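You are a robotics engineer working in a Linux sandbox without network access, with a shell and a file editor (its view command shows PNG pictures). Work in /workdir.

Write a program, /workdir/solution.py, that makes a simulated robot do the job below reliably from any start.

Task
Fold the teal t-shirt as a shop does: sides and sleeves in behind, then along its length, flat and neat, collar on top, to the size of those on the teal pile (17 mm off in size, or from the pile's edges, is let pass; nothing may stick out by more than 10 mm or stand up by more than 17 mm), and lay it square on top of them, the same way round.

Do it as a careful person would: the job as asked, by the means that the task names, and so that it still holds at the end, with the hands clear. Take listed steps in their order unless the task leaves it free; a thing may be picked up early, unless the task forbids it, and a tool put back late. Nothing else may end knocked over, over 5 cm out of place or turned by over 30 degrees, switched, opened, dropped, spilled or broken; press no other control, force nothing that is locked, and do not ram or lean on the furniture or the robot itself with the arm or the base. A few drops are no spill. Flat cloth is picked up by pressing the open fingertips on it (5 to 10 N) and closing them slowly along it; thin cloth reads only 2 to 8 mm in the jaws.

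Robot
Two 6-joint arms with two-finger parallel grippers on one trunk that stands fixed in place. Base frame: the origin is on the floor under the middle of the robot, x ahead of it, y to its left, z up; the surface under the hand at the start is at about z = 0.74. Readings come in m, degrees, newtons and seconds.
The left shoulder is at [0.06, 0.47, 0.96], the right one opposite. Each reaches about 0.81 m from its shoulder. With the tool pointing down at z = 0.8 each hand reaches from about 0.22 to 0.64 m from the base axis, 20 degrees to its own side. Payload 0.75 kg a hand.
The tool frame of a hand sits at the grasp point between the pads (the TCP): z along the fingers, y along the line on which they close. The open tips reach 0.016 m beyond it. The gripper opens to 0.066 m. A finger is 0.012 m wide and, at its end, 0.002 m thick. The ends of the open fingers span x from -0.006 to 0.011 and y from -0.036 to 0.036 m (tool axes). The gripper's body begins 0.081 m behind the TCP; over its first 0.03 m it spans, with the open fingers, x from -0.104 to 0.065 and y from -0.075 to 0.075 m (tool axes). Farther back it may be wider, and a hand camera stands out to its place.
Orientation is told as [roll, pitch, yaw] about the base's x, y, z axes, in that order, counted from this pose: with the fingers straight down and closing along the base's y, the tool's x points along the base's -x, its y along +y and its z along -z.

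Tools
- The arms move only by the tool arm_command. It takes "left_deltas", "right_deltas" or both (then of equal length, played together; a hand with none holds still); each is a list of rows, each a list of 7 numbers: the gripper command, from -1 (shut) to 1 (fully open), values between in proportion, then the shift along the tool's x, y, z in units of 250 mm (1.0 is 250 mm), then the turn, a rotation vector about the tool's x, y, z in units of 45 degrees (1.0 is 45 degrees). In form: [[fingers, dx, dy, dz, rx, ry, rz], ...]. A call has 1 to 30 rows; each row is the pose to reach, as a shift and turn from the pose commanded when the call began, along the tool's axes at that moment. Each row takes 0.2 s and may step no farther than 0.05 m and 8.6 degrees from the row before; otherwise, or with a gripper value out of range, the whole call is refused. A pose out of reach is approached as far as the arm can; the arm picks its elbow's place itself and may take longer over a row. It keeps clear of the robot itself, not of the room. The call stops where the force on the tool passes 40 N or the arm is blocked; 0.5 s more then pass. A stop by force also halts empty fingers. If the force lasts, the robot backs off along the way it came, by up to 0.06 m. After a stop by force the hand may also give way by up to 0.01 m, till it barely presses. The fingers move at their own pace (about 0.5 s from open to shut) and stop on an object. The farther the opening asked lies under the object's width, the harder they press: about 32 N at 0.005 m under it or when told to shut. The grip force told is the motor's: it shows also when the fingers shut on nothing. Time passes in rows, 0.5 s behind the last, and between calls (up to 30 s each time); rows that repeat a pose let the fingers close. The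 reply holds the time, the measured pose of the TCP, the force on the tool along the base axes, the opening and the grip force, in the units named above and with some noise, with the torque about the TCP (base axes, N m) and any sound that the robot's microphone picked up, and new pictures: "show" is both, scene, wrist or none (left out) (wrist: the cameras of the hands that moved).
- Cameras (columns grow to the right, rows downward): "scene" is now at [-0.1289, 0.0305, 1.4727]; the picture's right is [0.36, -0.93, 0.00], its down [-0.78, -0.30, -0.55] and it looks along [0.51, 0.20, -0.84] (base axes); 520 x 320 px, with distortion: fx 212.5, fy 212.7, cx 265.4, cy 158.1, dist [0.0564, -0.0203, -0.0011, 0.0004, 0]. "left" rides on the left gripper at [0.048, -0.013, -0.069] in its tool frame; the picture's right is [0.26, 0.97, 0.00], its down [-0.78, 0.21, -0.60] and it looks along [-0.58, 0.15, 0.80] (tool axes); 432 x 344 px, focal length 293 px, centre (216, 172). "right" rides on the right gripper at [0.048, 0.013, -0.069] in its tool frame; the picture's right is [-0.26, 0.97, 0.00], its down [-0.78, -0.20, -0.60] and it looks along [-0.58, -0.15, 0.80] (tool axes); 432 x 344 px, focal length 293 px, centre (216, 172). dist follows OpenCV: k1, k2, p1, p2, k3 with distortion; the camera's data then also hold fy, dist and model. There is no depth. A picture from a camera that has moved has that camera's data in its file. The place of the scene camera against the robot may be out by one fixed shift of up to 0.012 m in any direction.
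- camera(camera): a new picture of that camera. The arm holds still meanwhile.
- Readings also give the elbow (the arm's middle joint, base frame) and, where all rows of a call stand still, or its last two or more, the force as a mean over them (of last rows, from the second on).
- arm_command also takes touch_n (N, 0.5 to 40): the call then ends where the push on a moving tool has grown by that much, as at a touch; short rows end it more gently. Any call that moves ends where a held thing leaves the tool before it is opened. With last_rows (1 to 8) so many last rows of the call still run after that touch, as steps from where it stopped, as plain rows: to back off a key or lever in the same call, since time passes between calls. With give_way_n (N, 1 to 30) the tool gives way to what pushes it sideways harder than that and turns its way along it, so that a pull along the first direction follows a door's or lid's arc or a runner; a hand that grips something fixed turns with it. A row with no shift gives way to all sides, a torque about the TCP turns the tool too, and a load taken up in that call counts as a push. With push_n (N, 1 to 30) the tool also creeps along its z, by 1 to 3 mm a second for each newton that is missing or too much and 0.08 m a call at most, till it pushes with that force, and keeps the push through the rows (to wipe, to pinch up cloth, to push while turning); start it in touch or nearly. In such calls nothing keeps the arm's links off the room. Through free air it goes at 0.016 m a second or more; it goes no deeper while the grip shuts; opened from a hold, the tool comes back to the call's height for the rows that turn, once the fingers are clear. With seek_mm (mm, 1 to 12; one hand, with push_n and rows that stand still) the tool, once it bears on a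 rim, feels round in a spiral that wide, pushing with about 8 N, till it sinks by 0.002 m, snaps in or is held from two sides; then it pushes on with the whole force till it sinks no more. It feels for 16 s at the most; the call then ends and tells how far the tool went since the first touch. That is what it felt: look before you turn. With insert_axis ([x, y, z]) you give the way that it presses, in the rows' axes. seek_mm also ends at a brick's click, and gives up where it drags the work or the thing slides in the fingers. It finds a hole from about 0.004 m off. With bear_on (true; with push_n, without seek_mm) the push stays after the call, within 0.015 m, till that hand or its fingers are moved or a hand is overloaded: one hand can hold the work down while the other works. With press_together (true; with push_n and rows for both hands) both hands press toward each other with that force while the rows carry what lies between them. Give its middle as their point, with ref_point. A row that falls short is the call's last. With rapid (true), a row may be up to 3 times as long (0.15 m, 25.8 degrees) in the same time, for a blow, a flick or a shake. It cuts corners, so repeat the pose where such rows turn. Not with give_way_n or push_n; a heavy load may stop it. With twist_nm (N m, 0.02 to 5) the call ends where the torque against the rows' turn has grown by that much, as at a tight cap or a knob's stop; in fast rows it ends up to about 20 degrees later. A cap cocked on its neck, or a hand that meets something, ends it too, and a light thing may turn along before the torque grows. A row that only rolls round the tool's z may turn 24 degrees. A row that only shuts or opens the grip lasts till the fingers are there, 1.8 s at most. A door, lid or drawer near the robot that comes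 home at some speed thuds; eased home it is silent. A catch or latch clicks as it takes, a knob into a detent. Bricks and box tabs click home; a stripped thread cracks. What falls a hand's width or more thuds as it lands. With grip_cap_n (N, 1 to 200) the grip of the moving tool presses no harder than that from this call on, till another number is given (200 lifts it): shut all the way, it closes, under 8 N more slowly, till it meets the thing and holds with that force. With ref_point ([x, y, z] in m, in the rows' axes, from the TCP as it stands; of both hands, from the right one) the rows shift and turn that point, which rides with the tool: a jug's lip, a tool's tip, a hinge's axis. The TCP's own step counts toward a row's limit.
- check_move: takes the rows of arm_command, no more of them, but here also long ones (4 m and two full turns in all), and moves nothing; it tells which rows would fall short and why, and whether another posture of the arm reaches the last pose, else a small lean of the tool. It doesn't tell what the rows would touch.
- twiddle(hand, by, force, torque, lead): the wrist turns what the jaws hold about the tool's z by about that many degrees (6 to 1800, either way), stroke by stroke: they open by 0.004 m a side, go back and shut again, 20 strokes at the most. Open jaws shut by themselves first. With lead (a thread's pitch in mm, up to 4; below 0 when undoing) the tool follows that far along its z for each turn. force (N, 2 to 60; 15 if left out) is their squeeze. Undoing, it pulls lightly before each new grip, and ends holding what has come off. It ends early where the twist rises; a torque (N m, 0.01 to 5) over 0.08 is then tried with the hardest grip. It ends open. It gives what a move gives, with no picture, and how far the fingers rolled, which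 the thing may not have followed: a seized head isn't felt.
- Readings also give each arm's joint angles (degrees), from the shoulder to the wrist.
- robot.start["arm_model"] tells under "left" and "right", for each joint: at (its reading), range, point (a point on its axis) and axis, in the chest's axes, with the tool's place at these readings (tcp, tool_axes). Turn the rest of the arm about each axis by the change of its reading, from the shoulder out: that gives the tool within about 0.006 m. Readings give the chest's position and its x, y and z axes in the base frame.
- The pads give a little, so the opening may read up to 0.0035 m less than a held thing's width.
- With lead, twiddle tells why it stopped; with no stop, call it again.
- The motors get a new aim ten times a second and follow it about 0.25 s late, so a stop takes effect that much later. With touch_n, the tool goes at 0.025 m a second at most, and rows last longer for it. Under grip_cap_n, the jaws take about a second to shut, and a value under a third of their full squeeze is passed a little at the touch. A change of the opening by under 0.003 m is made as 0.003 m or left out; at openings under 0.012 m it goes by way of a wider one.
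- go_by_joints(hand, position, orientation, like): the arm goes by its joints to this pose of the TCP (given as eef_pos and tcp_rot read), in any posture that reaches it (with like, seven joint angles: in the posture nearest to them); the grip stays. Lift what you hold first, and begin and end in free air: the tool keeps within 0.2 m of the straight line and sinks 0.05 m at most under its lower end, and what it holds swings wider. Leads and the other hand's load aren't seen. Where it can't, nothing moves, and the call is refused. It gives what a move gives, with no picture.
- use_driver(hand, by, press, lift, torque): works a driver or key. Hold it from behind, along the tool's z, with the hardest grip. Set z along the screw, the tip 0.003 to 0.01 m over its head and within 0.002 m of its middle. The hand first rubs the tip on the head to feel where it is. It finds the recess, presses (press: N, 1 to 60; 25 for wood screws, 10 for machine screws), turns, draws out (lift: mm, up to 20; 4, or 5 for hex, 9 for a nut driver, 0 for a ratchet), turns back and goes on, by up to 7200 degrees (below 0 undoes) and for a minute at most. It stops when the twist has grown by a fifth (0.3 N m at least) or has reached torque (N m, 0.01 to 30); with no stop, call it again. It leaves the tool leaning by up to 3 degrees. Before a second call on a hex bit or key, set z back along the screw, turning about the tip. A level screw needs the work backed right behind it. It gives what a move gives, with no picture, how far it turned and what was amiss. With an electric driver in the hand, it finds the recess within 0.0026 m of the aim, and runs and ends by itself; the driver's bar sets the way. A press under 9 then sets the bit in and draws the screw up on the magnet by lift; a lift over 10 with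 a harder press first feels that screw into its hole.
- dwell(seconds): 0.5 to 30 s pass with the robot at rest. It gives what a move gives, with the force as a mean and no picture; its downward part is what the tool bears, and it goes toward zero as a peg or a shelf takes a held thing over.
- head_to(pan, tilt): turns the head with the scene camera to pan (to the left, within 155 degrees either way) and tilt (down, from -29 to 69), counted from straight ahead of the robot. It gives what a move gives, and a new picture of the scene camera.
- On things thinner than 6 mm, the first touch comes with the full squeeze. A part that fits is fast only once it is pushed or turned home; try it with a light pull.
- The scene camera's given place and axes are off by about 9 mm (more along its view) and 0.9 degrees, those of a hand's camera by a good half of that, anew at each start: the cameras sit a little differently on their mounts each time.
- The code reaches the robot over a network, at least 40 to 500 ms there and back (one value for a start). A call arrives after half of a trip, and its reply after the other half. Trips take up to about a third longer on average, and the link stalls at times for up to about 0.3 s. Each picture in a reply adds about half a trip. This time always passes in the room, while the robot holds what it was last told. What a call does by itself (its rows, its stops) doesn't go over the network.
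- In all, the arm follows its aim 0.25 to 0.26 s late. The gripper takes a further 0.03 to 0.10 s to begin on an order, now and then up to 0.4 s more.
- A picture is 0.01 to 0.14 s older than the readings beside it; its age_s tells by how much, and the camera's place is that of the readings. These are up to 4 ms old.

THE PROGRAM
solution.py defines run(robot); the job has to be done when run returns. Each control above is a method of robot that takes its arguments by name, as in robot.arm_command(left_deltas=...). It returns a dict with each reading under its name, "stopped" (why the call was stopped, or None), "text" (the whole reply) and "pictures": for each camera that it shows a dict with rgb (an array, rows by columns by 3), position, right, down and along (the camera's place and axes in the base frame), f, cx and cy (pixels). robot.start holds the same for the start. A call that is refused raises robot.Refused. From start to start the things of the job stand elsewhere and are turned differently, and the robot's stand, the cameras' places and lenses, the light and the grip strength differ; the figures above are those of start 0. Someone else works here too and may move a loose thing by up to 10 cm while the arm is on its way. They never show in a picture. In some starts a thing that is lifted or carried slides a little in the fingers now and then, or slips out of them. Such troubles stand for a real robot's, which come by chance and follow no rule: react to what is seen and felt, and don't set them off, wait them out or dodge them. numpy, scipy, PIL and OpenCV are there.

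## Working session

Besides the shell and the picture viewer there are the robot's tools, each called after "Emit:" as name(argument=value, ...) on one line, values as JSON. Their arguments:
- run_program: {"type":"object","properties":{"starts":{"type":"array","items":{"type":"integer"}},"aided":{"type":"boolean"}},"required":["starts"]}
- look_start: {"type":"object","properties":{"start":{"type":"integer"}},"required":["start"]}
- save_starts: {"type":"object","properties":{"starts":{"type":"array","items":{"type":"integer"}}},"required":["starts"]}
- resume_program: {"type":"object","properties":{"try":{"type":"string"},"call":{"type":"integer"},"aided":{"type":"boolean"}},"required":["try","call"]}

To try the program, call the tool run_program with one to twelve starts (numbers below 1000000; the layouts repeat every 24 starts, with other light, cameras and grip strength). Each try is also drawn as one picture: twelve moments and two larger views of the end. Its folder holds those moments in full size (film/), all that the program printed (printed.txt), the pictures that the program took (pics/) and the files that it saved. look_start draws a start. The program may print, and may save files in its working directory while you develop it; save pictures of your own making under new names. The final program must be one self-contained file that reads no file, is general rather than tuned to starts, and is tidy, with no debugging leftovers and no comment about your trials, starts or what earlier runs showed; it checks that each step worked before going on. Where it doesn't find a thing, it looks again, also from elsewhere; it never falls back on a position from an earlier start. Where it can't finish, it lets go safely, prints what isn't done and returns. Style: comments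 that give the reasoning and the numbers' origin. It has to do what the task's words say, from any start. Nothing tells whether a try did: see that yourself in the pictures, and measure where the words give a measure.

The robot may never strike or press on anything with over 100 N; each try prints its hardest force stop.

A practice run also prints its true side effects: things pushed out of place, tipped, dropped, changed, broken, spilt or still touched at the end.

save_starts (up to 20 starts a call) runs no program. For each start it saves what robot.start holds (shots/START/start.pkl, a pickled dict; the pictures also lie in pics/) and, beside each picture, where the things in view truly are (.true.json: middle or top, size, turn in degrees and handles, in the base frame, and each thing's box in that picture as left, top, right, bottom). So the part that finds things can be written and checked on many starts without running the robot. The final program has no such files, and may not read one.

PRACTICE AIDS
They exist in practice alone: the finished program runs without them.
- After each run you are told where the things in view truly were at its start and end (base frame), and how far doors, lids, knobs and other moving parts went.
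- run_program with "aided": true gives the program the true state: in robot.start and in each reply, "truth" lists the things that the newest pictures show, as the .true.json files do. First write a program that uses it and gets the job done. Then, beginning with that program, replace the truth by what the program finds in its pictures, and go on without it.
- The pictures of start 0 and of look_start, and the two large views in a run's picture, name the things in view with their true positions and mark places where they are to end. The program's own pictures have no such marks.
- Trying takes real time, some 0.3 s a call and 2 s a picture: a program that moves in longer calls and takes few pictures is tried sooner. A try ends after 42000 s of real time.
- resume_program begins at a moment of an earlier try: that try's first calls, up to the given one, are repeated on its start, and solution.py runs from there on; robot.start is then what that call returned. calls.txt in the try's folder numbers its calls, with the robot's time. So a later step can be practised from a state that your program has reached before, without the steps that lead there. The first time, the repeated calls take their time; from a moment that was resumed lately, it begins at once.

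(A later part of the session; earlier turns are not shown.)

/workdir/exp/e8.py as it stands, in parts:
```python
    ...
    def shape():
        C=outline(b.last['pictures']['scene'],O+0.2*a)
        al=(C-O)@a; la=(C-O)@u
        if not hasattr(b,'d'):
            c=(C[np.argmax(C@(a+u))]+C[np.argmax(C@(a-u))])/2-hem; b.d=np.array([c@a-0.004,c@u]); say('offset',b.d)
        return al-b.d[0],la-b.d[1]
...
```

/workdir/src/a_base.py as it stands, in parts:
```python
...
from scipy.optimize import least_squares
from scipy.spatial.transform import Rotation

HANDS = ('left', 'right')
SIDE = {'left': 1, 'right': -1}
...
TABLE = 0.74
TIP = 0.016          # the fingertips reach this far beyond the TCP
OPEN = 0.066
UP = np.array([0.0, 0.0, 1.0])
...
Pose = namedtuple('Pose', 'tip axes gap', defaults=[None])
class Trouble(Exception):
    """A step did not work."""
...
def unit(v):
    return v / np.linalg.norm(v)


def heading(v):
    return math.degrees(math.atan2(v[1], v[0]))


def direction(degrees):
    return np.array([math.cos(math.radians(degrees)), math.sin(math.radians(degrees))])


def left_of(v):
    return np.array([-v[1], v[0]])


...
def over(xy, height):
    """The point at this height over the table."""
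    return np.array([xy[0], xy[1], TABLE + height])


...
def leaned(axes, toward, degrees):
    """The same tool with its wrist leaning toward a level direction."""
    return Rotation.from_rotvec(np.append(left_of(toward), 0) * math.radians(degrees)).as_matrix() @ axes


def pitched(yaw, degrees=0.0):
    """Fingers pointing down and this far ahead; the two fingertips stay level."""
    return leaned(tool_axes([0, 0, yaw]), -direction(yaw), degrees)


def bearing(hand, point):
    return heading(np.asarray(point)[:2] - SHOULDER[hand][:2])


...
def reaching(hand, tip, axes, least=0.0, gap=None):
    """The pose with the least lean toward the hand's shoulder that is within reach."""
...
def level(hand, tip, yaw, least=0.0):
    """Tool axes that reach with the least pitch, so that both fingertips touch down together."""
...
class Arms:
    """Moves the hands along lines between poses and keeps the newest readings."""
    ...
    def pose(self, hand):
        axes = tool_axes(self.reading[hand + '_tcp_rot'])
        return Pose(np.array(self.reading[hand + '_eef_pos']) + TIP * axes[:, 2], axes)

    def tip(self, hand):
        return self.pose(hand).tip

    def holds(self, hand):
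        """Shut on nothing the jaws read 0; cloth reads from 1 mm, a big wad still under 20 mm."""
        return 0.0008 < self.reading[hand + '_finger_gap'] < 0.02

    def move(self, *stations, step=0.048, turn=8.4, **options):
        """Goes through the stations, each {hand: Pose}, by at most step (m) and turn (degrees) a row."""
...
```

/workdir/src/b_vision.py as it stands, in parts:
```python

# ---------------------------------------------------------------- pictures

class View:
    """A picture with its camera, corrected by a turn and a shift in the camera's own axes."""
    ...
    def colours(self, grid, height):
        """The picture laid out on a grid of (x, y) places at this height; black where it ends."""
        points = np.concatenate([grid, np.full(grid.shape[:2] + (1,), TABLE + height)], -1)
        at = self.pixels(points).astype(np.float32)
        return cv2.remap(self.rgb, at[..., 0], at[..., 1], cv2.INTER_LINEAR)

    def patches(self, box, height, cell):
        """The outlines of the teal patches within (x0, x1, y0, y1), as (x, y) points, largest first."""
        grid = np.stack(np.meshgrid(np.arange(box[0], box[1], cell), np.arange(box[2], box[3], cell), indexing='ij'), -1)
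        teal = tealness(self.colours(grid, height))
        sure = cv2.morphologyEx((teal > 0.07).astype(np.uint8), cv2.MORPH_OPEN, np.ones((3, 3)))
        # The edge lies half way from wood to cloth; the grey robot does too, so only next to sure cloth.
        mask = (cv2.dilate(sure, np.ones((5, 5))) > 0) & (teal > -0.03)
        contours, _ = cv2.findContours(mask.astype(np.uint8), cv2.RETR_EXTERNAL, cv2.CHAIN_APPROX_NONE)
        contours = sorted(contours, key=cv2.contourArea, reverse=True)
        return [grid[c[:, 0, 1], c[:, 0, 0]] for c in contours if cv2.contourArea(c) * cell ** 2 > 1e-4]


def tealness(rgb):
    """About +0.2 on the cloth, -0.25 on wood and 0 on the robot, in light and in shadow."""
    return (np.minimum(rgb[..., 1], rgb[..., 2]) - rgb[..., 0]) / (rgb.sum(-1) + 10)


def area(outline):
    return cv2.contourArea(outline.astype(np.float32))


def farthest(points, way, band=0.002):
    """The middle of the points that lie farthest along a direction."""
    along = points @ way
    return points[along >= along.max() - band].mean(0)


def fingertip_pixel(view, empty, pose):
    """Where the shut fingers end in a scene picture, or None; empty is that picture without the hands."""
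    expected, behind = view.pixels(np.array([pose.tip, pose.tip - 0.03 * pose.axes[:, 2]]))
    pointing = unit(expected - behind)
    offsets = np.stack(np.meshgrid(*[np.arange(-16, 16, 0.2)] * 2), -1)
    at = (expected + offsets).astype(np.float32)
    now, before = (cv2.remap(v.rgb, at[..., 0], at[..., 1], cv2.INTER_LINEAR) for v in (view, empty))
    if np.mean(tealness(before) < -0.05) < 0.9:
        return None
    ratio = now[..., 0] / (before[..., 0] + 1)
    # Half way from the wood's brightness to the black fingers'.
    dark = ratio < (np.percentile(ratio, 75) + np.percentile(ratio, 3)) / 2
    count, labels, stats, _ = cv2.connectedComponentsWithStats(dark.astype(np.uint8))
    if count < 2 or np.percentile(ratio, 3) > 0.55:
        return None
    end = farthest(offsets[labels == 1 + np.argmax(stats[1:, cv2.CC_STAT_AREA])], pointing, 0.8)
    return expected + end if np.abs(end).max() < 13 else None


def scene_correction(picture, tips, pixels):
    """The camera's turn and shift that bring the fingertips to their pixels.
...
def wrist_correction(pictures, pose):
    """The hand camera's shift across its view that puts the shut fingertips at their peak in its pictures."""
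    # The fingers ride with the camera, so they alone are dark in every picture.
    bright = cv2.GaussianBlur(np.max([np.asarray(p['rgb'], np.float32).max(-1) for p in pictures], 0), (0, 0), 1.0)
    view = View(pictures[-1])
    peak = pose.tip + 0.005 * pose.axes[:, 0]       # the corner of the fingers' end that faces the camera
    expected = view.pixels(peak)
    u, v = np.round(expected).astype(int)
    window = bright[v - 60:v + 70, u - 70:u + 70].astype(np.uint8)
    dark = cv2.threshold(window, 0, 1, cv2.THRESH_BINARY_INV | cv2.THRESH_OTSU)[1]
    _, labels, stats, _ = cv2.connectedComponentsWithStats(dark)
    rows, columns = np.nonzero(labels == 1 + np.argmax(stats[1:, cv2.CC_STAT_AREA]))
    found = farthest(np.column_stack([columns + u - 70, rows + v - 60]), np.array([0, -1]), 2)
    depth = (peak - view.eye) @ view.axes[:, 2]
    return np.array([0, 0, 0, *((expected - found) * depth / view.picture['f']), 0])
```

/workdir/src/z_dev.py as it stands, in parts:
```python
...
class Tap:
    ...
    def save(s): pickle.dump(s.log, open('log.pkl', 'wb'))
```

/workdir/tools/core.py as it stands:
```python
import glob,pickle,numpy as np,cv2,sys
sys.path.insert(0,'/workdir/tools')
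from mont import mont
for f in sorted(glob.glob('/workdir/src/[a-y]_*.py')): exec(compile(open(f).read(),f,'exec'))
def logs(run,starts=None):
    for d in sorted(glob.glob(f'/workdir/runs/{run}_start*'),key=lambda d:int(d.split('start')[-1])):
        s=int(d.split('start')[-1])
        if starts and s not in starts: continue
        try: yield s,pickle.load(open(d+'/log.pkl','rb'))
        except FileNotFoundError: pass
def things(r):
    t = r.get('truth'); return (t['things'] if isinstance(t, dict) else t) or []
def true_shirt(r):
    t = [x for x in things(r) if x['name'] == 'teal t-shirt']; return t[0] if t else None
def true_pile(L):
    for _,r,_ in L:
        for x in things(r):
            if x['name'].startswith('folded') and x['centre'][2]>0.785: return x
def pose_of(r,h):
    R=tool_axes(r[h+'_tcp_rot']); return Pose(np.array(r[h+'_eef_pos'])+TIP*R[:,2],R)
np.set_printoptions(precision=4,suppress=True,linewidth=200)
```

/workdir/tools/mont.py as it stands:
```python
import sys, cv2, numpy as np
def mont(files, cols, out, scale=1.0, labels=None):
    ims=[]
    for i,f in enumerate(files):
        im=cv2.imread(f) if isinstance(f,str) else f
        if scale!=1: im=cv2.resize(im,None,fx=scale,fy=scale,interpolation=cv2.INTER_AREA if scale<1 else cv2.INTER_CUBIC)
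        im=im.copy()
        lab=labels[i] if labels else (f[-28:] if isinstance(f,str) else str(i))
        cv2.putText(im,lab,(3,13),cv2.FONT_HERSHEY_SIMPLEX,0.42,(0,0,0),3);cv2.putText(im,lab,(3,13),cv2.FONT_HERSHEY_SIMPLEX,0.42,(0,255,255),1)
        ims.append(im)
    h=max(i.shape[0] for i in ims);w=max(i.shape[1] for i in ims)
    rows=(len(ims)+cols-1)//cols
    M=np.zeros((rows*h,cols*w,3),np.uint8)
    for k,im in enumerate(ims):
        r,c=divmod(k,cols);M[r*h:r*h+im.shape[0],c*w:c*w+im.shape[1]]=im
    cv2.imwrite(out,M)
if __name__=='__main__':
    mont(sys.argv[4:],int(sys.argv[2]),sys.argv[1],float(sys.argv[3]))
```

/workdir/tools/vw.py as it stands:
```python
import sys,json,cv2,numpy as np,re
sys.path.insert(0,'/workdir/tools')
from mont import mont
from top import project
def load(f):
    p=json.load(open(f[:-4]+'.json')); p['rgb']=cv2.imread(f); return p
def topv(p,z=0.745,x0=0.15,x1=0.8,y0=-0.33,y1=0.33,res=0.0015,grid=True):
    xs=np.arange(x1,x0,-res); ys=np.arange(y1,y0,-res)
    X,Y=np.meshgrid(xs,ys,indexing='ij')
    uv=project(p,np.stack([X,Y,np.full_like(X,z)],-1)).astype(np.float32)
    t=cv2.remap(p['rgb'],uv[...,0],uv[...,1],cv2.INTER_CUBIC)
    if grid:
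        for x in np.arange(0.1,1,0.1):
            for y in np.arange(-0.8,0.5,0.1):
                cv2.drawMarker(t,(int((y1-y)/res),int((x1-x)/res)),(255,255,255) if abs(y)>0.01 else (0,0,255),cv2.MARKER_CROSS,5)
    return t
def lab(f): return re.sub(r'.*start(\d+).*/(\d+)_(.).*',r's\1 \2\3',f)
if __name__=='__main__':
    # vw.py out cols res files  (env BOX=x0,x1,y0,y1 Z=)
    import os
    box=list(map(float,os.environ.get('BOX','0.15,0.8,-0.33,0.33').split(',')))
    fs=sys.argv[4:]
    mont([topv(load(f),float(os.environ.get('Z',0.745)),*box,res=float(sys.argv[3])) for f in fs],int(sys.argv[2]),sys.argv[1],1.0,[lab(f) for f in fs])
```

```bash
cd /workdir && python - <<'E'
s=open('src/b_vision.py').read()
s=s.replace('''    def patches(self, box, height, cell):
        """The outlines of the teal patches within (x0, x1, y0, y1), as (x, y) points, largest first."""
        grid = np.stack(np.meshgrid(np.arange(box[0], box[1], cell), np.arange(box[2], box[3], cell), indexing='ij'), -1)
        teal = tealness(self.colours(grid, height))
''','''    def patches(self, grid, height, without=None):
        """The outlines of the teal patches on a grid, as (x, y) points, largest first.

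        What the solid with the corners `without` covers in the picture is left out.
        """
        cell = grid[1, 0, 0] - grid[0, 0, 0]
        teal = tealness(self.colours(grid, height))
        if without is not None:
            rays = without - self.eye
            cover = self.eye[:2] + rays[:, :2] * ((TABLE + height - self.eye[2]) / rays[:, 2:])
            cells = np.round((cover - grid[0, 0]) / cell).astype(np.int32)[:, ::-1]
            cv2.fillConvexPoly(teal, cv2.convexHull(np.ascontiguousarray(cells)), -1.0)
''')
s=s.replace('''def tealness(rgb):''','''def grid_round(centre, reach, cell):
    """Places (x, y) in rows and columns, out to reach on each side of centre."""
    xs, ys = (np.arange(c - r, c + r, cell) for c, r in zip(centre, np.broadcast_to(reach, 2)))
    return np.stack(np.meshgrid(xs, ys, indexing='ij'), -1)


def tealness(rgb):''')
s=s.replace('''def fingertip_pixel(view, empty, pose):
    """Where the shut fingers end in a scene picture, or None; empty is that picture without the hands."""
    expected, behind = view.pixels(np.array([pose.tip, pose.tip - 0.03 * pose.axes[:, 2]]))
''','''def edge(outline, outward, middle, reach):
    """A point on the outline's straight edge and its normal, from the stretch within reach of middle."""
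    along = left_of(outward)
    places = (outline - middle) @ along
    rim = [farthest(outline[near], outward, 0.001) for near in
           (np.abs(places - place) < 0.003 for place in np.arange(-reach, reach, 0.005)) if near.any()]
    if len(rim) < 8:
        raise Trouble('an edge of the shirt is not in view')
    x, y = ((np.array(rim) - middle) @ np.column_stack([along, outward])).T
    slope, offset = siegelslopes(y, x)          # by medians, so a hand before the edge does no harm
    return middle + offset * outward, unit(outward - slope * along)


def visible_tip(pose):
    """The last 5 mm of the fingers are too thin for the scene camera; their middle lies at tool x = 2.5 mm."""
    return pose.tip + pose.axes @ np.array([0.0025, 0.0, -0.005])


def fingertip_pixel(view, empty, pose):
    """Where the shut fingers end in a scene picture, or None; empty is that picture without the hands."""
    expected, behind = view.pixels(np.array([visible_tip(pose), pose.tip - 0.03 * pose.axes[:, 2]]))
''')
s=s.replace("peak = pose.tip + 0.005 * pose.axes[:, 0] ","peak = pose.tip + 0.0085 * pose.axes[:, 0]")
open('src/b_vision.py','w').write(s)
s=open('src/a_base.py').read()
s=s.replace("from scipy.spatial.transform import Rotation\n","from scipy.spatial.transform import Rotation\nfrom scipy.stats import siegelslopes\n")
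open('src/a_base.py','w').write(s)
E
cat > src/c_job.py <<'E'

# ---------------------------------------------------------------- the job

PILE_WIDTH, PILE_LENGTH, PILE_HEIGHT = 0.189, 0.229, 0.062
HALF_BODY = 0.1625

# A corner to pinch: where the scene camera sees it, the direction in which it is the outermost bit,
# the way from it to the middle of the grip, the direction of the outer finger, and how the hand stands.
Corner = namedtuple('Corner', 'place outward inset outer yaw pitch roll opening', defaults=[0.0, 0.0, 0.04])


class Frame(namedtuple('Frame', 'origin along')):
    """A level frame; `across` points to the left of `along`."""

    @property
    def across(self):
        return left_of(self.along)

    def at(self, along, across):
        return self.origin + along * self.along + across * self.across

    def of(self, points):
        return (np.asarray(points)[..., :2] - self.origin) @ np.column_stack([self.along, self.across])


class Job:
    def __init__(self, robot):
        self.robot = robot
        self.arms = Arms(robot)
        self.correction = {camera: np.zeros(6) for camera in ('scene', *HANDS)}
        self.pile = None

    # ---- looking

    def view(self, camera):
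        return View(self.arms.reading['pictures'][camera], self.correction[camera])

    def stand_back(self, *before, hands=HANDS):
        """Takes the hands up and aside, where they hide neither the shirt nor the pile."""
        aside = {h: Pose(np.array([0.3, 0.45 * SIDE[h], 1.12]), pitched(-20 * SIDE[h], 25), OPEN) for h in hands}
        self.arms.move(*before, aside, show='scene')

    def shirt(self, height=0.005):
        """The shirt's outline in the newest scene picture."""
        pile = np.array([over(self.pile.at(a * (PILE_LENGTH / 2 + 0.02), b * (PILE_WIDTH / 2 + 0.02)), z)
                         for a in (-1, 1) for b in (-1, 1) for z in (0, PILE_HEIGHT)])
        patches = self.view('scene').patches(grid_round((0.56, -0.2), (0.36, 0.65), 0.002), height, pile)
        if not patches or area(patches[0]) < 0.008:
            raise Trouble('the shirt is not in view')
        return patches[0]

    def calibrate(self):
        """Finds how the cameras sit, by showing them the shut fingertips at places all over the table."""
        self.stand_back()
        self.arms.reading = self.robot.head_to(pan=-15, tilt=47)
        empty = self.view('scene')
        tips, pixels, close_ups = [], [], {hand: [] for hand in HANDS}
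        for places in (((0.27, 0.22), (0.27, -0.15)), ((0.42, 0.2), (0.45, -0.2)), ((0.58, 0.15), (0.6, -0.2)),
                       ((0.55, 0.03), (0.66, -0.42)), ((0.27, 0.05), (0.6, -0.6))):
            station = {h: reaching(h, over(place, 0.12), pitched(-70 * SIDE[h], 30), gap=0.0)
                       for h, place in zip(HANDS, places)}
            self.arms.move(station, station, show='both')
            for hand in HANDS:
                close_ups[hand].append(self.arms.reading['pictures'][hand])
                pixel = fingertip_pixel(self.view('scene'), empty, self.arms.pose(hand))
                if pixel is not None:
                    tips.append(visible_tip(self.arms.pose(hand)))
                    pixels.append(pixel)
        if tips:
            self.correction['scene'] = scene_correction(empty.picture, np.array(tips), np.array(pixels))
        for hand in HANDS:
            self.correction[hand] = wrist_correction(close_ups[hand], self.arms.pose(hand))
        self.stand_back()

    def find_pile(self):
        """The pile is the teal patch with the white print on top; its collar lies beyond the print."""
        view = self.view('scene')
        best = (0, None)
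        for outline in view.patches(grid_round((0.5, -0.2), (0.36, 0.65), 0.002), PILE_HEIGHT):
            if 0.03 < area(outline) < 0.09:
                marks = print_marks(view, outline, PILE_HEIGHT)
                if len(marks[0]) > best[0]:
                    best = (len(marks[0]), outline, marks)
        if best[0] < 100:
            raise Trouble('the pile is not in view')
        _, outline, marks = best
        along = print_direction(*marks)
        centre = outline.mean(0)
        # The edges that face away from the camera are the top shirt's own.
        for axis, size in ((along, PILE_LENGTH), (left_of(along), PILE_WIDTH)):
            outward = axis * np.sign(axis @ (centre - view.eye[:2]))
            centre = edge(outline, outward, centre, 0.05)[0] - outward * size / 2
        self.pile = Frame(centre, along)

    # ---- gripping

    def grip_axes(self, hand, corner, place, roll):
        return leaned(level(hand, over(place, 0.002), corner.yaw, corner.pitch) if corner.pitch >= 0
                      else pitched(corner.yaw, corner.pitch), corner.outer, roll)

    def corner_close_up(self, hand, corner, height=0.004):
        """The corner as the hand's own camera sees it, or None."""
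        patches = self.view(hand).patches(grid_round(corner.place, 0.06, 0.001), height)
        near = [p[np.linalg.norm(p - corner.place, axis=1) < 0.035] for p in patches]
        if not any(len(p) for p in near):
            return None
        found = farthest(np.concatenate(near), corner.outward)
        return found if np.linalg.norm(found - corner.place) < 0.031 else None

    def pinch(self, corners, hover=0.035, via=()):
        """Pinches corners off the table, {hand: Corner}; a hand that misses aims anew."""
        arms = self.arms
        corners = dict(corners)
        for attempt, extra_roll in enumerate((0, 4, -3, 7)):
            axes = {h: self.grip_axes(h, c, c.place + c.inset, c.roll + extra_roll) for h, c in corners.items()}

            def above(height, gap=None):
                return {h: Pose(over(c.place + c.inset, height), axes[h], gap) for h, c in corners.items()}
            arms.move(*([*via, above(hover + 0.04, OPEN)] if attempt == 0 else []), above(hover + 0.007, OPEN), show='wrist')
            for hand, corner in corners.items():
                found = self.corner_close_up(hand, corner)
                if found is None:
                    raise Trouble('a corner is not where it was seen')
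                corners[hand] = corner._replace(place=found, inset=corner.inset - 0.002 * attempt * corner.outer)
            # The soft joints trail their aim by millimetres: take that out on the way down, twice.
            for height in (0.024, 0.011):
                station = {}
                for hand, corner in corners.items():
                    trail = (arms.tip(hand) - arms.aim[hand].tip)[:2]
                    lead = axes[hand][:2, 2] * 0.008
                    station[hand] = Pose(over(corner.place + corner.inset - lead - 0.9 * trail, height), axes[hand], corner.opening)
                arms.move(station, show='wrist' if height < 0.02 else 'none')
            # Press, then close along the table; a hair's shift in each row keeps it to its 0.2 s.
            closing = [{h: Pose(p.tip + 0.0006 * (i % 2 == 0) * p.axes[:, 0], p.axes, share * p.gap) for h, p in station.items()}
                       for i, share in enumerate((0.6, 0.2, 0, 0, 0))]
            arms.move(*[station] * 3, *closing, push_n=min(5 + 2 * attempt, 8), show='both')
            corners = {h: c for h, c in corners.items() if not arms.holds(h)}
            if not corners:
                return
            arms.move({h: Pose(arms.aim[h].tip + 0.012 * UP, arms.aim[h].axes, 0.02) for h in corners})
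        raise Trouble('the cloth does not come into the fingers')

    def carry(self, *stations, **options):
        """Moves with cloth in the hands and checks that it is still there."""
        done = self.arms.move(*stations, **options)
        if not all(self.arms.holds(hand) for hand in stations[0]):
            raise Trouble('the cloth slipped out of the fingers')
        if not done:
            raise Trouble('a move was cut short')

    def let_go(self, sweep=np.zeros(2), hands=HANDS):
        """Opens a little, brushes the pinched end flat in the direction of sweep, and stands back."""
        held = {hand: self.arms.aim[hand] for hand in hands}
        self.stand_back(*({h: Pose(p.tip + np.append(sweep * share, rise), p.axes, gap) for h, p in held.items()}
                          for share, rise, gap in ((0, 0.001, 0.012), (0.5, 0.002, 0.025), (1, 0.004, None),
                                                   (1, 0.07, None), (1, 0.14, None))), hands=hands)

    # ---- the steps

    def spread(self):
        """Lifts the heap by its outermost bits, shakes it out and draws it onto the table."""
        heap = self.shirt(0.01)
        corners = {}
        for hand, outward in (('left', direction(140)), ('right', direction(-100))):
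            place = farthest(heap, outward)
            inward = unit(heap.mean(0) - place)
            yaw = bearing(hand, place)
            corners[hand] = Corner(place, outward, 0.018 * inward, -inward, yaw, pitch=14, opening=0.055)
        self.pinch(corners, hover=0.06)

        def apart(x, half, height, pitch, yaw=50, y=0.0):
            return {h: Pose(over((x, y + SIDE[h] * half), height), pitched(-SIDE[h] * yaw, pitch)) for h in HANDS}
        off = {h: Pose(self.arms.tip(h) + [0, 0.01 * SIDE[h], 0.09], self.arms.aim[h].axes) for h in HANDS}
        self.carry(off, apart(0.458, 0.18, 0.42, 50), apart(0.458, 0.216, 0.42, 50))
        shakes = [apart(0.458, 0.206, 0.5, 50), apart(0.458, 0.186, 0.36, 50)] * 2
        self.carry(*shakes, apart(0.458, 0.206, 0.42, 50), apart(0.458, 0.216, 0.42, 50), step=0.149, turn=25, rapid=True)
        self.carry(apart(0.63, 0.214, 0.33, 58, 35, 0.08), apart(0.383, 0.218, 0.055, 20, y=0.08),
                   apart(0.303, 0.219, 0.017, 15, y=0.08))
        self.let_go()

    def lay_crosswise(self):
        """Hangs the shirt by one side's cuff and hem corner and draws it face down across the table."""
        outline = self.shirt()
        hem_left, hem_right = farthest(outline, direction(40)), farthest(outline, direction(-40))
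        if abs(np.linalg.norm(hem_left - hem_right) - 2 * HALF_BODY) > 0.03:
            raise Trouble('the shirt did not come open')
        leftward = unit(hem_left - hem_right)
        ahead = -left_of(leftward)
        outward = unit(farthest(outline, -leftward) - (hem_right - 0.22 * ahead + 0.05 * leftward))
        cuff = farthest(outline, outward)
        self.pinch({'left': Corner(cuff, outward, -0.012 * outward, outward, bearing('left', cuff), pitch=14),
                    'right': Corner(hem_right, unit(ahead - leftward), 0.007 * leftward - 0.014 * ahead, -leftward, 25)},
                   via=[{'left': reaching('left', over((0.30, 0.0), 0.16), pitched(-60), 15),
                         'right': reaching('right', over((0.52, -0.2), 0.16), pitched(25), 15)}])

        def hanging(x, height, lean=0, hem_ahead=0.0, hem_lower=0.083):
            return {'left': reaching('left', over((x, 0.15), height), pitched(-75), lean),
                    'right': reaching('right', over((x + hem_ahead, -0.17), height - hem_lower), pitched(-60), lean)}
        off = {h: Pose(self.arms.tip(h) + 0.055 * UP, self.arms.aim[h].axes) for h in HANDS}
        rising = {'left': reaching('left', over((0.31, 0.03), 0.24), pitched(-66), 25),
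                  'right': reaching('right', over((0.57, -0.12), 0.18), pitched(0), 25)}
        self.carry(off, rising, hanging(0.46, 0.40, 25, 0.03), hanging(0.50, 0.52, 45), step=0.045)
        self.carry(hanging(0.70, 0.51, 60), hanging(0.70, 0.47, 60), step=0.04)
        self.carry(hanging(0.48, 0.33, 25, 0.015, 0.08), hanging(0.25, 0.19, 0, 0.04, 0.072), step=0.04, show='scene')

    def fold_near_side(self):
        """Lays the side that still hangs from the hands over onto the shirt's back."""
        middle = (self.arms.tip('left') + self.arms.tip('right'))[:2] / 2
        point, normal = edge(self.shirt(), np.array([1.0, 0.0]), middle + [0.22, -0.06], 0.08)
        frame = Frame(point - HALF_BODY * normal, -left_of(normal))
        along = frame.of(middle)[0]
        fold, cuff, hem = 0.097, 0.225, 0.142

        def sides(at_cuff, at_hem):
            return {'left': reaching('left', over(frame.at(along - 0.1575, at_cuff[0]), at_cuff[1]), pitched(-90)),
                    'right': reaching('right', over(frame.at(along + 0.1575, at_hem[0]), at_hem[1]), pitched(-80))}
        self.carry(sides((-fold - 0.02, cuff - fold), (-fold - 0.005, hem - fold + 0.005)),
                   sides((-fold + 0.04, 0.8 * (cuff - fold)), (-fold + 0.015, hem - fold)),
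                   sides((cuff - 2 * fold, 0.016), (hem - 2 * fold, 0.014)), step=0.03, show='both')
        self.let_go(0.012 * frame.across)

    def near_fold_frame(self):
        outline = self.shirt()
        middle = (outline.min(0) + outline.max(0)) / 2
        point, normal = edge(outline, np.array([-1.0, 0.0]), middle, 0.18)
        return outline, Frame(point - normal * PILE_WIDTH / 2, left_of(normal))

    def fold_far_side(self):
        """Folds the far side and its sleeve in, so that a strip as wide as the pile is left."""
        outline, frame = self.near_fold_frame()
        along, across = frame.along, frame.across
        to_cuff, to_hem = unit(across - 0.35 * along), unit(across + along)
        hem_part = outline[frame.of(outline)[:, 0] > 0.1]
        yaw = heading(along)
        self.pinch({'left': Corner(farthest(outline, to_cuff), to_cuff, 0.014 * along - 0.015 * across, across, yaw - 5, roll=2),
                    'right': Corner(farthest(hem_part, to_hem), to_hem, -0.007 * across - 0.014 * along, across, yaw, roll=2)})
        _, frame = self.near_fold_frame()
        (cuff_along, cuff), (hem_along, hem) = (frame.of(self.arms.tip(hand)) for hand in HANDS)
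        fold = PILE_WIDTH / 2 + 0.002

        def sides(at_cuff, at_hem):
            return {'left': reaching('left', over(frame.at(cuff_along, at_cuff[0]), at_cuff[1]), pitched(yaw)),
                    'right': reaching('right', over(frame.at(hem_along, at_hem[0]), at_hem[1]), pitched(yaw))}
        self.carry(sides((cuff - 0.04, 0.05), (hem, 0.006)), sides((2 * hem - cuff - 0.01, 0.07), (hem - 0.01, 0.025)),
                   sides((2 * fold - cuff + 0.05, 0.055), (2 * fold - hem + 0.04, 0.042)),
                   sides((2 * fold - cuff, 0.02), (2 * fold - hem, 0.014)), step=0.03, show='both')
        self.let_go(-0.012 * frame.across)

    def rectangle(self, along, reach, height=0.006):
        """The folded shirt's frame, length and width; along is roughly its long direction."""
        outline = self.shirt(height)
        middle = outline.mean(0)
        (left, left_normal), (right, right_normal) = (edge(outline, side * left_of(along), middle, reach) for side in (1, -1))
        frame = Frame((left + right) / 2, -left_of(unit(left_normal - right_normal)))
        ends = frame.of(outline)[:, 0]
        return (Frame(frame.at((ends.min() + ends.max()) / 2, 0), frame.along), np.ptp(ends),
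                (left - right) @ frame.across)

    def slide(self, stations, push):
        """Presses the open right hand on the shirt and slides it through (place, yaw) stations."""
        def pressed(place, yaw, height=0.02):
            return {'right': Pose(over(place, height), level('right', over(place, 0.002), yaw), OPEN)}
        self.arms.move(pressed(*stations[0], 0.12), pressed(*stations[0]))
        self.arms.move(*[pressed(*stations[0])] * 4, *(pressed(*s) for s in stations[1:]), step=0.035, push_n=push, show='both')
        here = self.arms.aim['right']
        self.stand_back({'right': Pose(here.tip + 0.14 * UP, here.axes)}, hands=('right',))

    def turn_strip(self):
        """Turns the strip so that the collar is next to the robot, where both hands reach it."""
        frame, length, _ = self.rectangle(np.array([0.0, -1.0]), 0.17)
        start, end = frame.at(0.025, 0), np.array([0.29 + length / 2 + 0.025, 0.0])
        yaw = heading(frame.across)
        self.slide([(start + (end - start) * share, yaw + (90 - yaw) * share) for share in np.linspace(0, 1, 7)], 6)

    def fold_length(self):
        """Lays the collar end over onto the hem."""
        frame, length, width = self.rectangle(np.array([1.0, 0.0]), 0.17)
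        outline = self.shirt()
        yaw = heading(frame.along)
        corners = {}
        for hand in HANDS:
            outward = unit(SIDE[hand] * frame.across - frame.along)
            corners[hand] = Corner(farthest(outline, outward), outward, P['deep'] * frame.along - 0.02 * SIDE[hand] * frame.across,
                                   -frame.along, yaw + 90 * SIDE[hand], pitch=-P['out'], roll=P['roll'], opening=P['open'])
        self.pinch(corners)
        grips = {hand: frame.of(self.arms.tip(hand)) for hand in HANDS}
        start = np.mean([grip[0] for grip in grips.values()])

        def collar(along, height, lean=0):
            return {h: reaching(h, over(frame.at(along + grips[h][0] - start, grips[h][1]), height),
                                leaned(pitched(yaw + 90 * SIDE[h], -P['out']), frame.along, lean)) for h in HANDS}
        self.carry(collar(start, 0.08), collar(start - P['back'], P['raise']), step=0.035, show='both')
        hem = frame.of(edge(self.shirt(), frame.along, frame.at(0.0, 0), 0.05)[0])[0]
        end = hem - P['short']
        self.carry(collar(end - 0.2, P['raise'] - 0.01), collar(end - 0.09, 0.11, P['lean'] / 2), collar(end, 0.03, P['lean']), step=0.035, show='both')
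        self.let_go(P['sweep'] * frame.along)

E
python - <<'E'
s=open('/workdir/src/b_vision.py').read()
s=s.replace('''def visible_tip(pose):''','''def print_marks(view, outline, height):
    """The places of the white and of the yellow print within an outline."""
    grid = grid_round(outline.mean(0), 0.2, 0.002)
    inside = np.zeros(grid.shape[:2], np.uint8)
    cells = np.round((outline - grid[0, 0]) / 0.002).astype(np.int32)[:, ::-1]
    cv2.fillConvexPoly(inside, cv2.convexHull(np.ascontiguousarray(cells)), 1)
    inside = cv2.erode(inside, np.ones((7, 7))) > 0
    rgb = view.colours(grid, height)
    teal = np.median(rgb[inside], 0)
    bright = inside & (rgb[..., 0] > teal[0] + 0.6 * teal[1])
    yellow = rgb[..., 2] < 0.7 * rgb[..., 0]
    return grid[bright & ~yellow & (rgb[..., 2] > 1.2 * teal[2])], grid[bright & yellow]


def print_direction(white, yellow):
    """The way up the print, toward the collar: the yellow word runs across, below the white hills."""
    up = unit(white.mean(0) - np.median(yellow, 0))
    for _ in range(3):
        word = yellow[(yellow - white.mean(0)) @ up < -0.005]
        across = np.linalg.svd(word - word.mean(0), full_matrices=False)[2][0]
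        up = left_of(across) * np.sign(left_of(across) @ up)
    return up


def visible_tip(pose):''')
open('/workdir/src/b_vision.py','w').write(s)
E
cat > /tmp/t.py <<'E'
exec(open('/workdir/tools/core.py').read())
class R: pass
for s,L in logs('021'):
    r=R(); r.start=L[2][1]; j=Job(r)
    empty=View(L[2][1]['pictures']['scene']); T=[];P=[]
    for t,q,_ in L[3:]:
        for h in HANDS:
            p=pose_of(q,h); px=fingertip_pixel(View(q['pictures']['scene']),empty,p)
            if px is not None: T.append(visible_tip(p));P.append(px)
    j.correction['scene']=scene_correction(empty.picture,np.array(T),np.array(P))
    j.find_pile(); pl=true_pile(L); F=Frame(np.array(pl['centre'][:2]),direction(pl['yaw']+90))
    o=j.shirt(0.01); sh=true_shirt(L[2][1])
    print(s,pl['yaw']+90,np.round(1000*F.of(j.pile.origin)),round(heading(j.pile.along)-pl['yaw']-90,1),area(o),np.round(1000*(farthest(o,direction(140))-sh['corners'][0][:2])),np.round(1000*(farthest(o,direction(-100))-sh['corners'][1][:2])))
E
python /tmp/t.py
```

```text
Traceback (most recent call last):
  File "/tmp/t.py", line 11, in <module>
    j.find_pile(); pl=true_pile(L); F=Frame(np.array(pl['centre'][:2]),direction(pl['yaw']+90))
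    ~~~~~~~~~~~^^
  File "/workdir/src/c_job.py", line 85, in find_pile
    raise Trouble('the pile is not in view')
Trouble: the pile is not in view
```

```bash
cd /workdir && cat > /tmp/t2.py <<'E'
exec(open('/workdir/tools/core.py').read())
ims=[];labs=[]
for s,L in logs('021'):
    v=View(L[2][1]['pictures']['scene']); pl=true_pile(L)
    ps=v.patches(grid_round((0.5,-0.2),(0.36,0.65),0.002),0.062)
    print(s,[round(area(o),4) for o in ps])
    g=grid_round(pl['centre'][:2],0.19,0.00125); im=v.colours(g,0.062)[...,::-1].astype(np.uint8).copy()
    o=min(ps,key=lambda o:np.linalg.norm(o.mean(0)-pl['centre'][:2]))
    im2=im.copy()
    for pts,c in zip((o,*print_marks(v,o,0.062)),((0,0,255),(255,0,255),(255,0,0))):
        for p in ((pts-g[0,0])/0.00125).astype(int): cv2.circle(im2,(p[1],p[0]),0,c)
    ims+=[im[::-1,::-1].copy(),im2[::-1,::-1].copy()]; labs+=[str(s)]*2
mont(ims,6,'v/a.png',1.0,labs)
E
python /tmp/t2.py
```

```text
0 [0.0273, 0.0269]
1 [0.0312, 0.0282]
2 [0.0277, 0.0261]
3 [0.0309, 0.0277]
4 [0.0308, 0.0267]
5 [0.0301, 0.0253, 0.0008, 0.0002]
7 [0.0295, 0.0285]
8 [0.0286, 0.0271, 0.0008, 0.0003]
11 [0.0416, 0.0279]
14 [0.0448, 0.0297]
```

View /workdir/v/a.png

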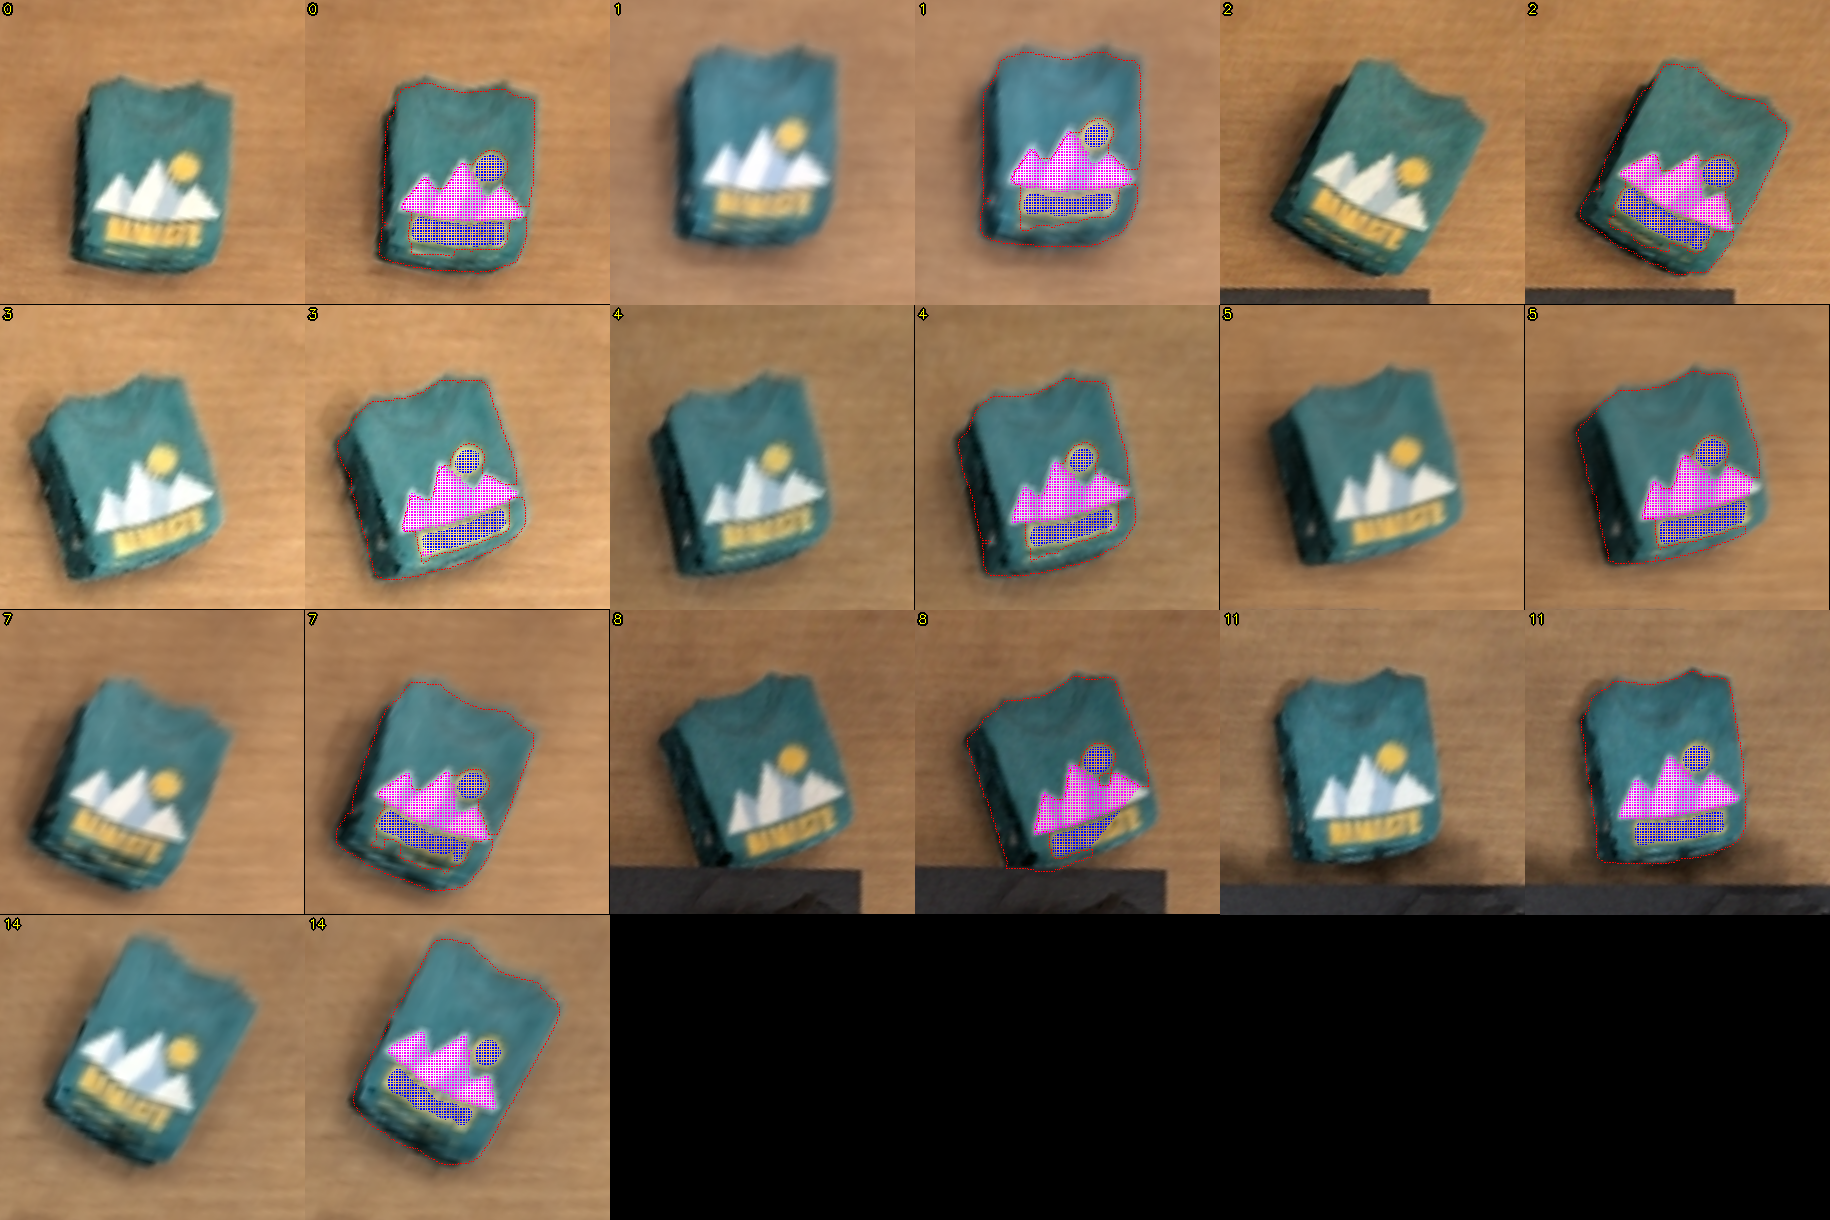

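```bash
cd /workdir && cat > exp/c2.py <<'E'
def job(robot):
    a=Arms(robot); h='right'
    F=Frame(np.array([0.354,-0.384]),direction(8))
    def look(eye,at,yaw=None):
        d=at-eye; yaw=heading(d) if yaw is None else yaw
        dep=math.degrees(math.atan2(-d[2],d[:2]@direction(yaw)))
        R=pitched(yaw,90-dep-26)
        tip=eye-R@np.array([0.048,0.013,-0.069-TIP])
        st={h:Pose(tip,R,OPEN)}
        a.move({h:Pose(np.r_[a.aim[h].tip[:2],1.0],a.aim[h].axes)},{h:Pose(np.r_[tip[:2],1.0],R)},st,st,show='wrist')
    look(over(F.at(0,0),0.36),over(F.at(0,0),0.06),8)
    look(over(F.at(0.07,0.0),0.22),over(F.at(0.07,0),0.06),98)
    look(over(F.at(0.06,-0.22),0.12),over(F.at(0.06,-0.09),0.04))
    look(over(F.at(-0.06,-0.22),0.12),over(F.at(-0.06,-0.09),0.04))
    look(over(F.at(0.22,-0.1),0.13),over(F.at(0.11,-0.02),0.04))
    look(over(F.at(0.2,0.0),0.15),over(F.at(0.11,0.0),0.04),170)
def run(robot):
    t=Tap(robot)
    try: job(t)
    finally: t.save()
E
cat src/a_base.py src/b_vision.py src/c_job.py src/z_dev.py exp/c2.py > solution.py
```

```text
(no output)
```

Emit:
run_program(starts=[11], aided=true)

```text
start 11: the program ran to its end; ended at 19 s after 6 calls; force stops 0; side effects: none; picture: runs/022_start11/film.png
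truly, at the start (base frame, m): teal t-shirt middle [0.446, 0.076, 0.768], its own corners (two of the hem, then the upper outer ends) [[0.381, 0.069, 0.742], [0.44, -0.001, 0.742], [0.478, -0.015, 0.741], [0.375, 0.136, 0.741]], the middle of its top edge [0.546, 0.094, 0.742], 20% lying open; folded teal t-shirt middle [0.354, -0.384, 0.792], turned -82.0 degrees; folded teal t-shirt middle [0.36, -0.385, 0.771], turned -81.0 degrees; folded teal t-shirt middle [0.365, -0.379, 0.75], turned -84.0 degrees
truly, at the end (base frame, m): teal t-shirt middle [0.446, 0.076, 0.768], its own corners (two of the hem, then the upper outer ends) [[0.381, 0.069, 0.742], [0.44, -0.001, 0.742], [0.478, -0.015, 0.741], [0.375, 0.136, 0.741]], the middle of its top edge [0.546, 0.094, 0.742], 20% lying open; folded teal t-shirt middle [0.354, -0.384, 0.792], turned -82.0 degrees; folded teal t-shirt middle [0.36, -0.385, 0.771], turned -81.0 degrees; folded teal t-shirt middle [0.365, -0.379, 0.75], turned -84.0 degrees
```

```bash
cd /workdir && python tools/pics.py v/a.png 3 1.5 022 'r:right' && grep -v shirt runs/022_start11/log.txt | cut -c1-160
```

```text
[1] job.look right t=2.6 real=2  
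     right tip [0.3612, -0.3951, 0.9988] [1.0, 26.0, 8.3] err [0, 1, -4] F [1.1, -0.9, -1.3] gap 0.066 
[2] job.look right t=6.6 real=6  
     right tip [0.4357, -0.367, 0.8676] [-0.4, 24.8, 97.4] err [0, 0, 5] F [1.0, -0.1, 0.5] gap 0.066 
[3] job.look right t=10.3 real=9  
     right tip [0.4483, -0.5054, 0.815] [-0.3, -33.6, 97.8] err [3, 1, 1] F [0.8, -0.5, 0.8] gap 0.066 
[4] job.look right t=13.5 real=12  
     right tip [0.3291, -0.5194, 0.8149] [-0.8, -33.4, 98.4] err [3, 4, 1] F [-0.1, -0.8, 0.9] gap 0.066 
[5] job.look right t=16.4 real=15  ['right hand out of reach, approached as far as the arm can: row 11 (row 11: joint 5 at its end (1 is at the shoulder); short
     right tip [0.5115, -0.4036, 0.9986] [-0.9, -31.3, 150.5] err [-6, -2, 177] F [-3.8, -0.1, -1.1] gap 0.066 
[6] job.look right t=19.2 real=17  
     right tip [0.494, -0.3331, 0.8186] [-0.1, -11.2, 170.1] err [3, -1, 2] F [0.1, 0.7, -0.1] gap 0.066 
```

View /workdir/v/a.png

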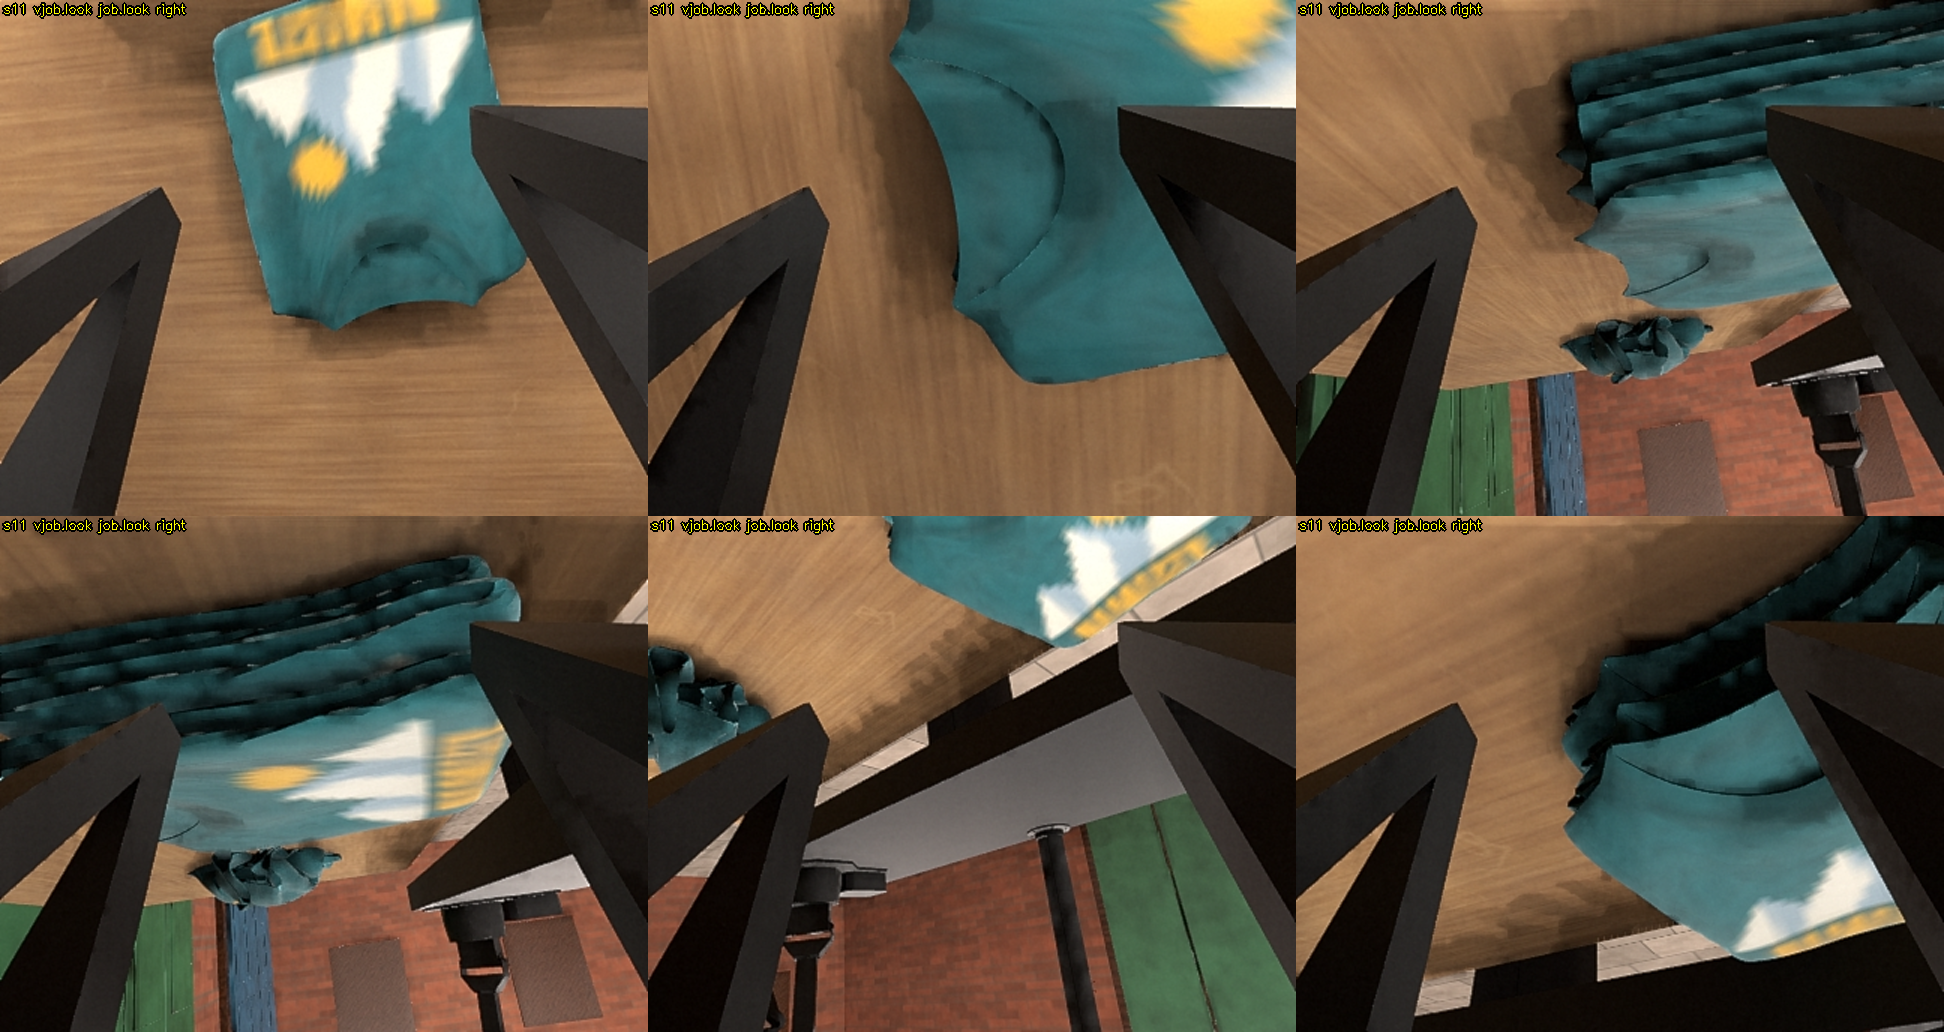

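```bash
cd /workdir && cat > /tmp/t2.py <<'E'
exec(open('/workdir/tools/core.py').read())
s,L=next(logs('022')); F=Frame(np.array([0.354,-0.384]),direction(8)); ims=[]
def show(v,F,z):
    g=grid_round((0,0),0.15,0.0005); g=F.origin+g[...,:1]*F.along+g[...,1:]*F.across
    im=v.colours(g,z)[::-1,::-1,::-1].astype(np.uint8).copy()
    cv2.rectangle(im,(300-189,300-229),(300+189,300+229),(0,0,255),1); return im
ims.append(show(View(L[1][1]['pictures']['right'],np.array([0,0,0,.0018,.0047,0])),F,0.058))
for s,L in logs('021',(2,11)):
    empty=View(L[2][1]['pictures']['scene']); T=[];P=[]
    for t,q,_ in L[3:]:
        for h in HANDS:
            p=pose_of(q,h); px=fingertip_pixel(View(q['pictures']['scene']),empty,p)
            if px is not None: T.append(visible_tip(p));P.append(px)
    pl=true_pile(L); ims.append(show(View(empty.picture,scene_correction(empty.picture,np.array(T),np.array(P))),Frame(np.array(pl['centre'][:2]),direction(pl['yaw']+90)),0.058))
mont(ims,3,'v/a.png')
E
python /tmp/t2.py
```

```text
(no output)
```

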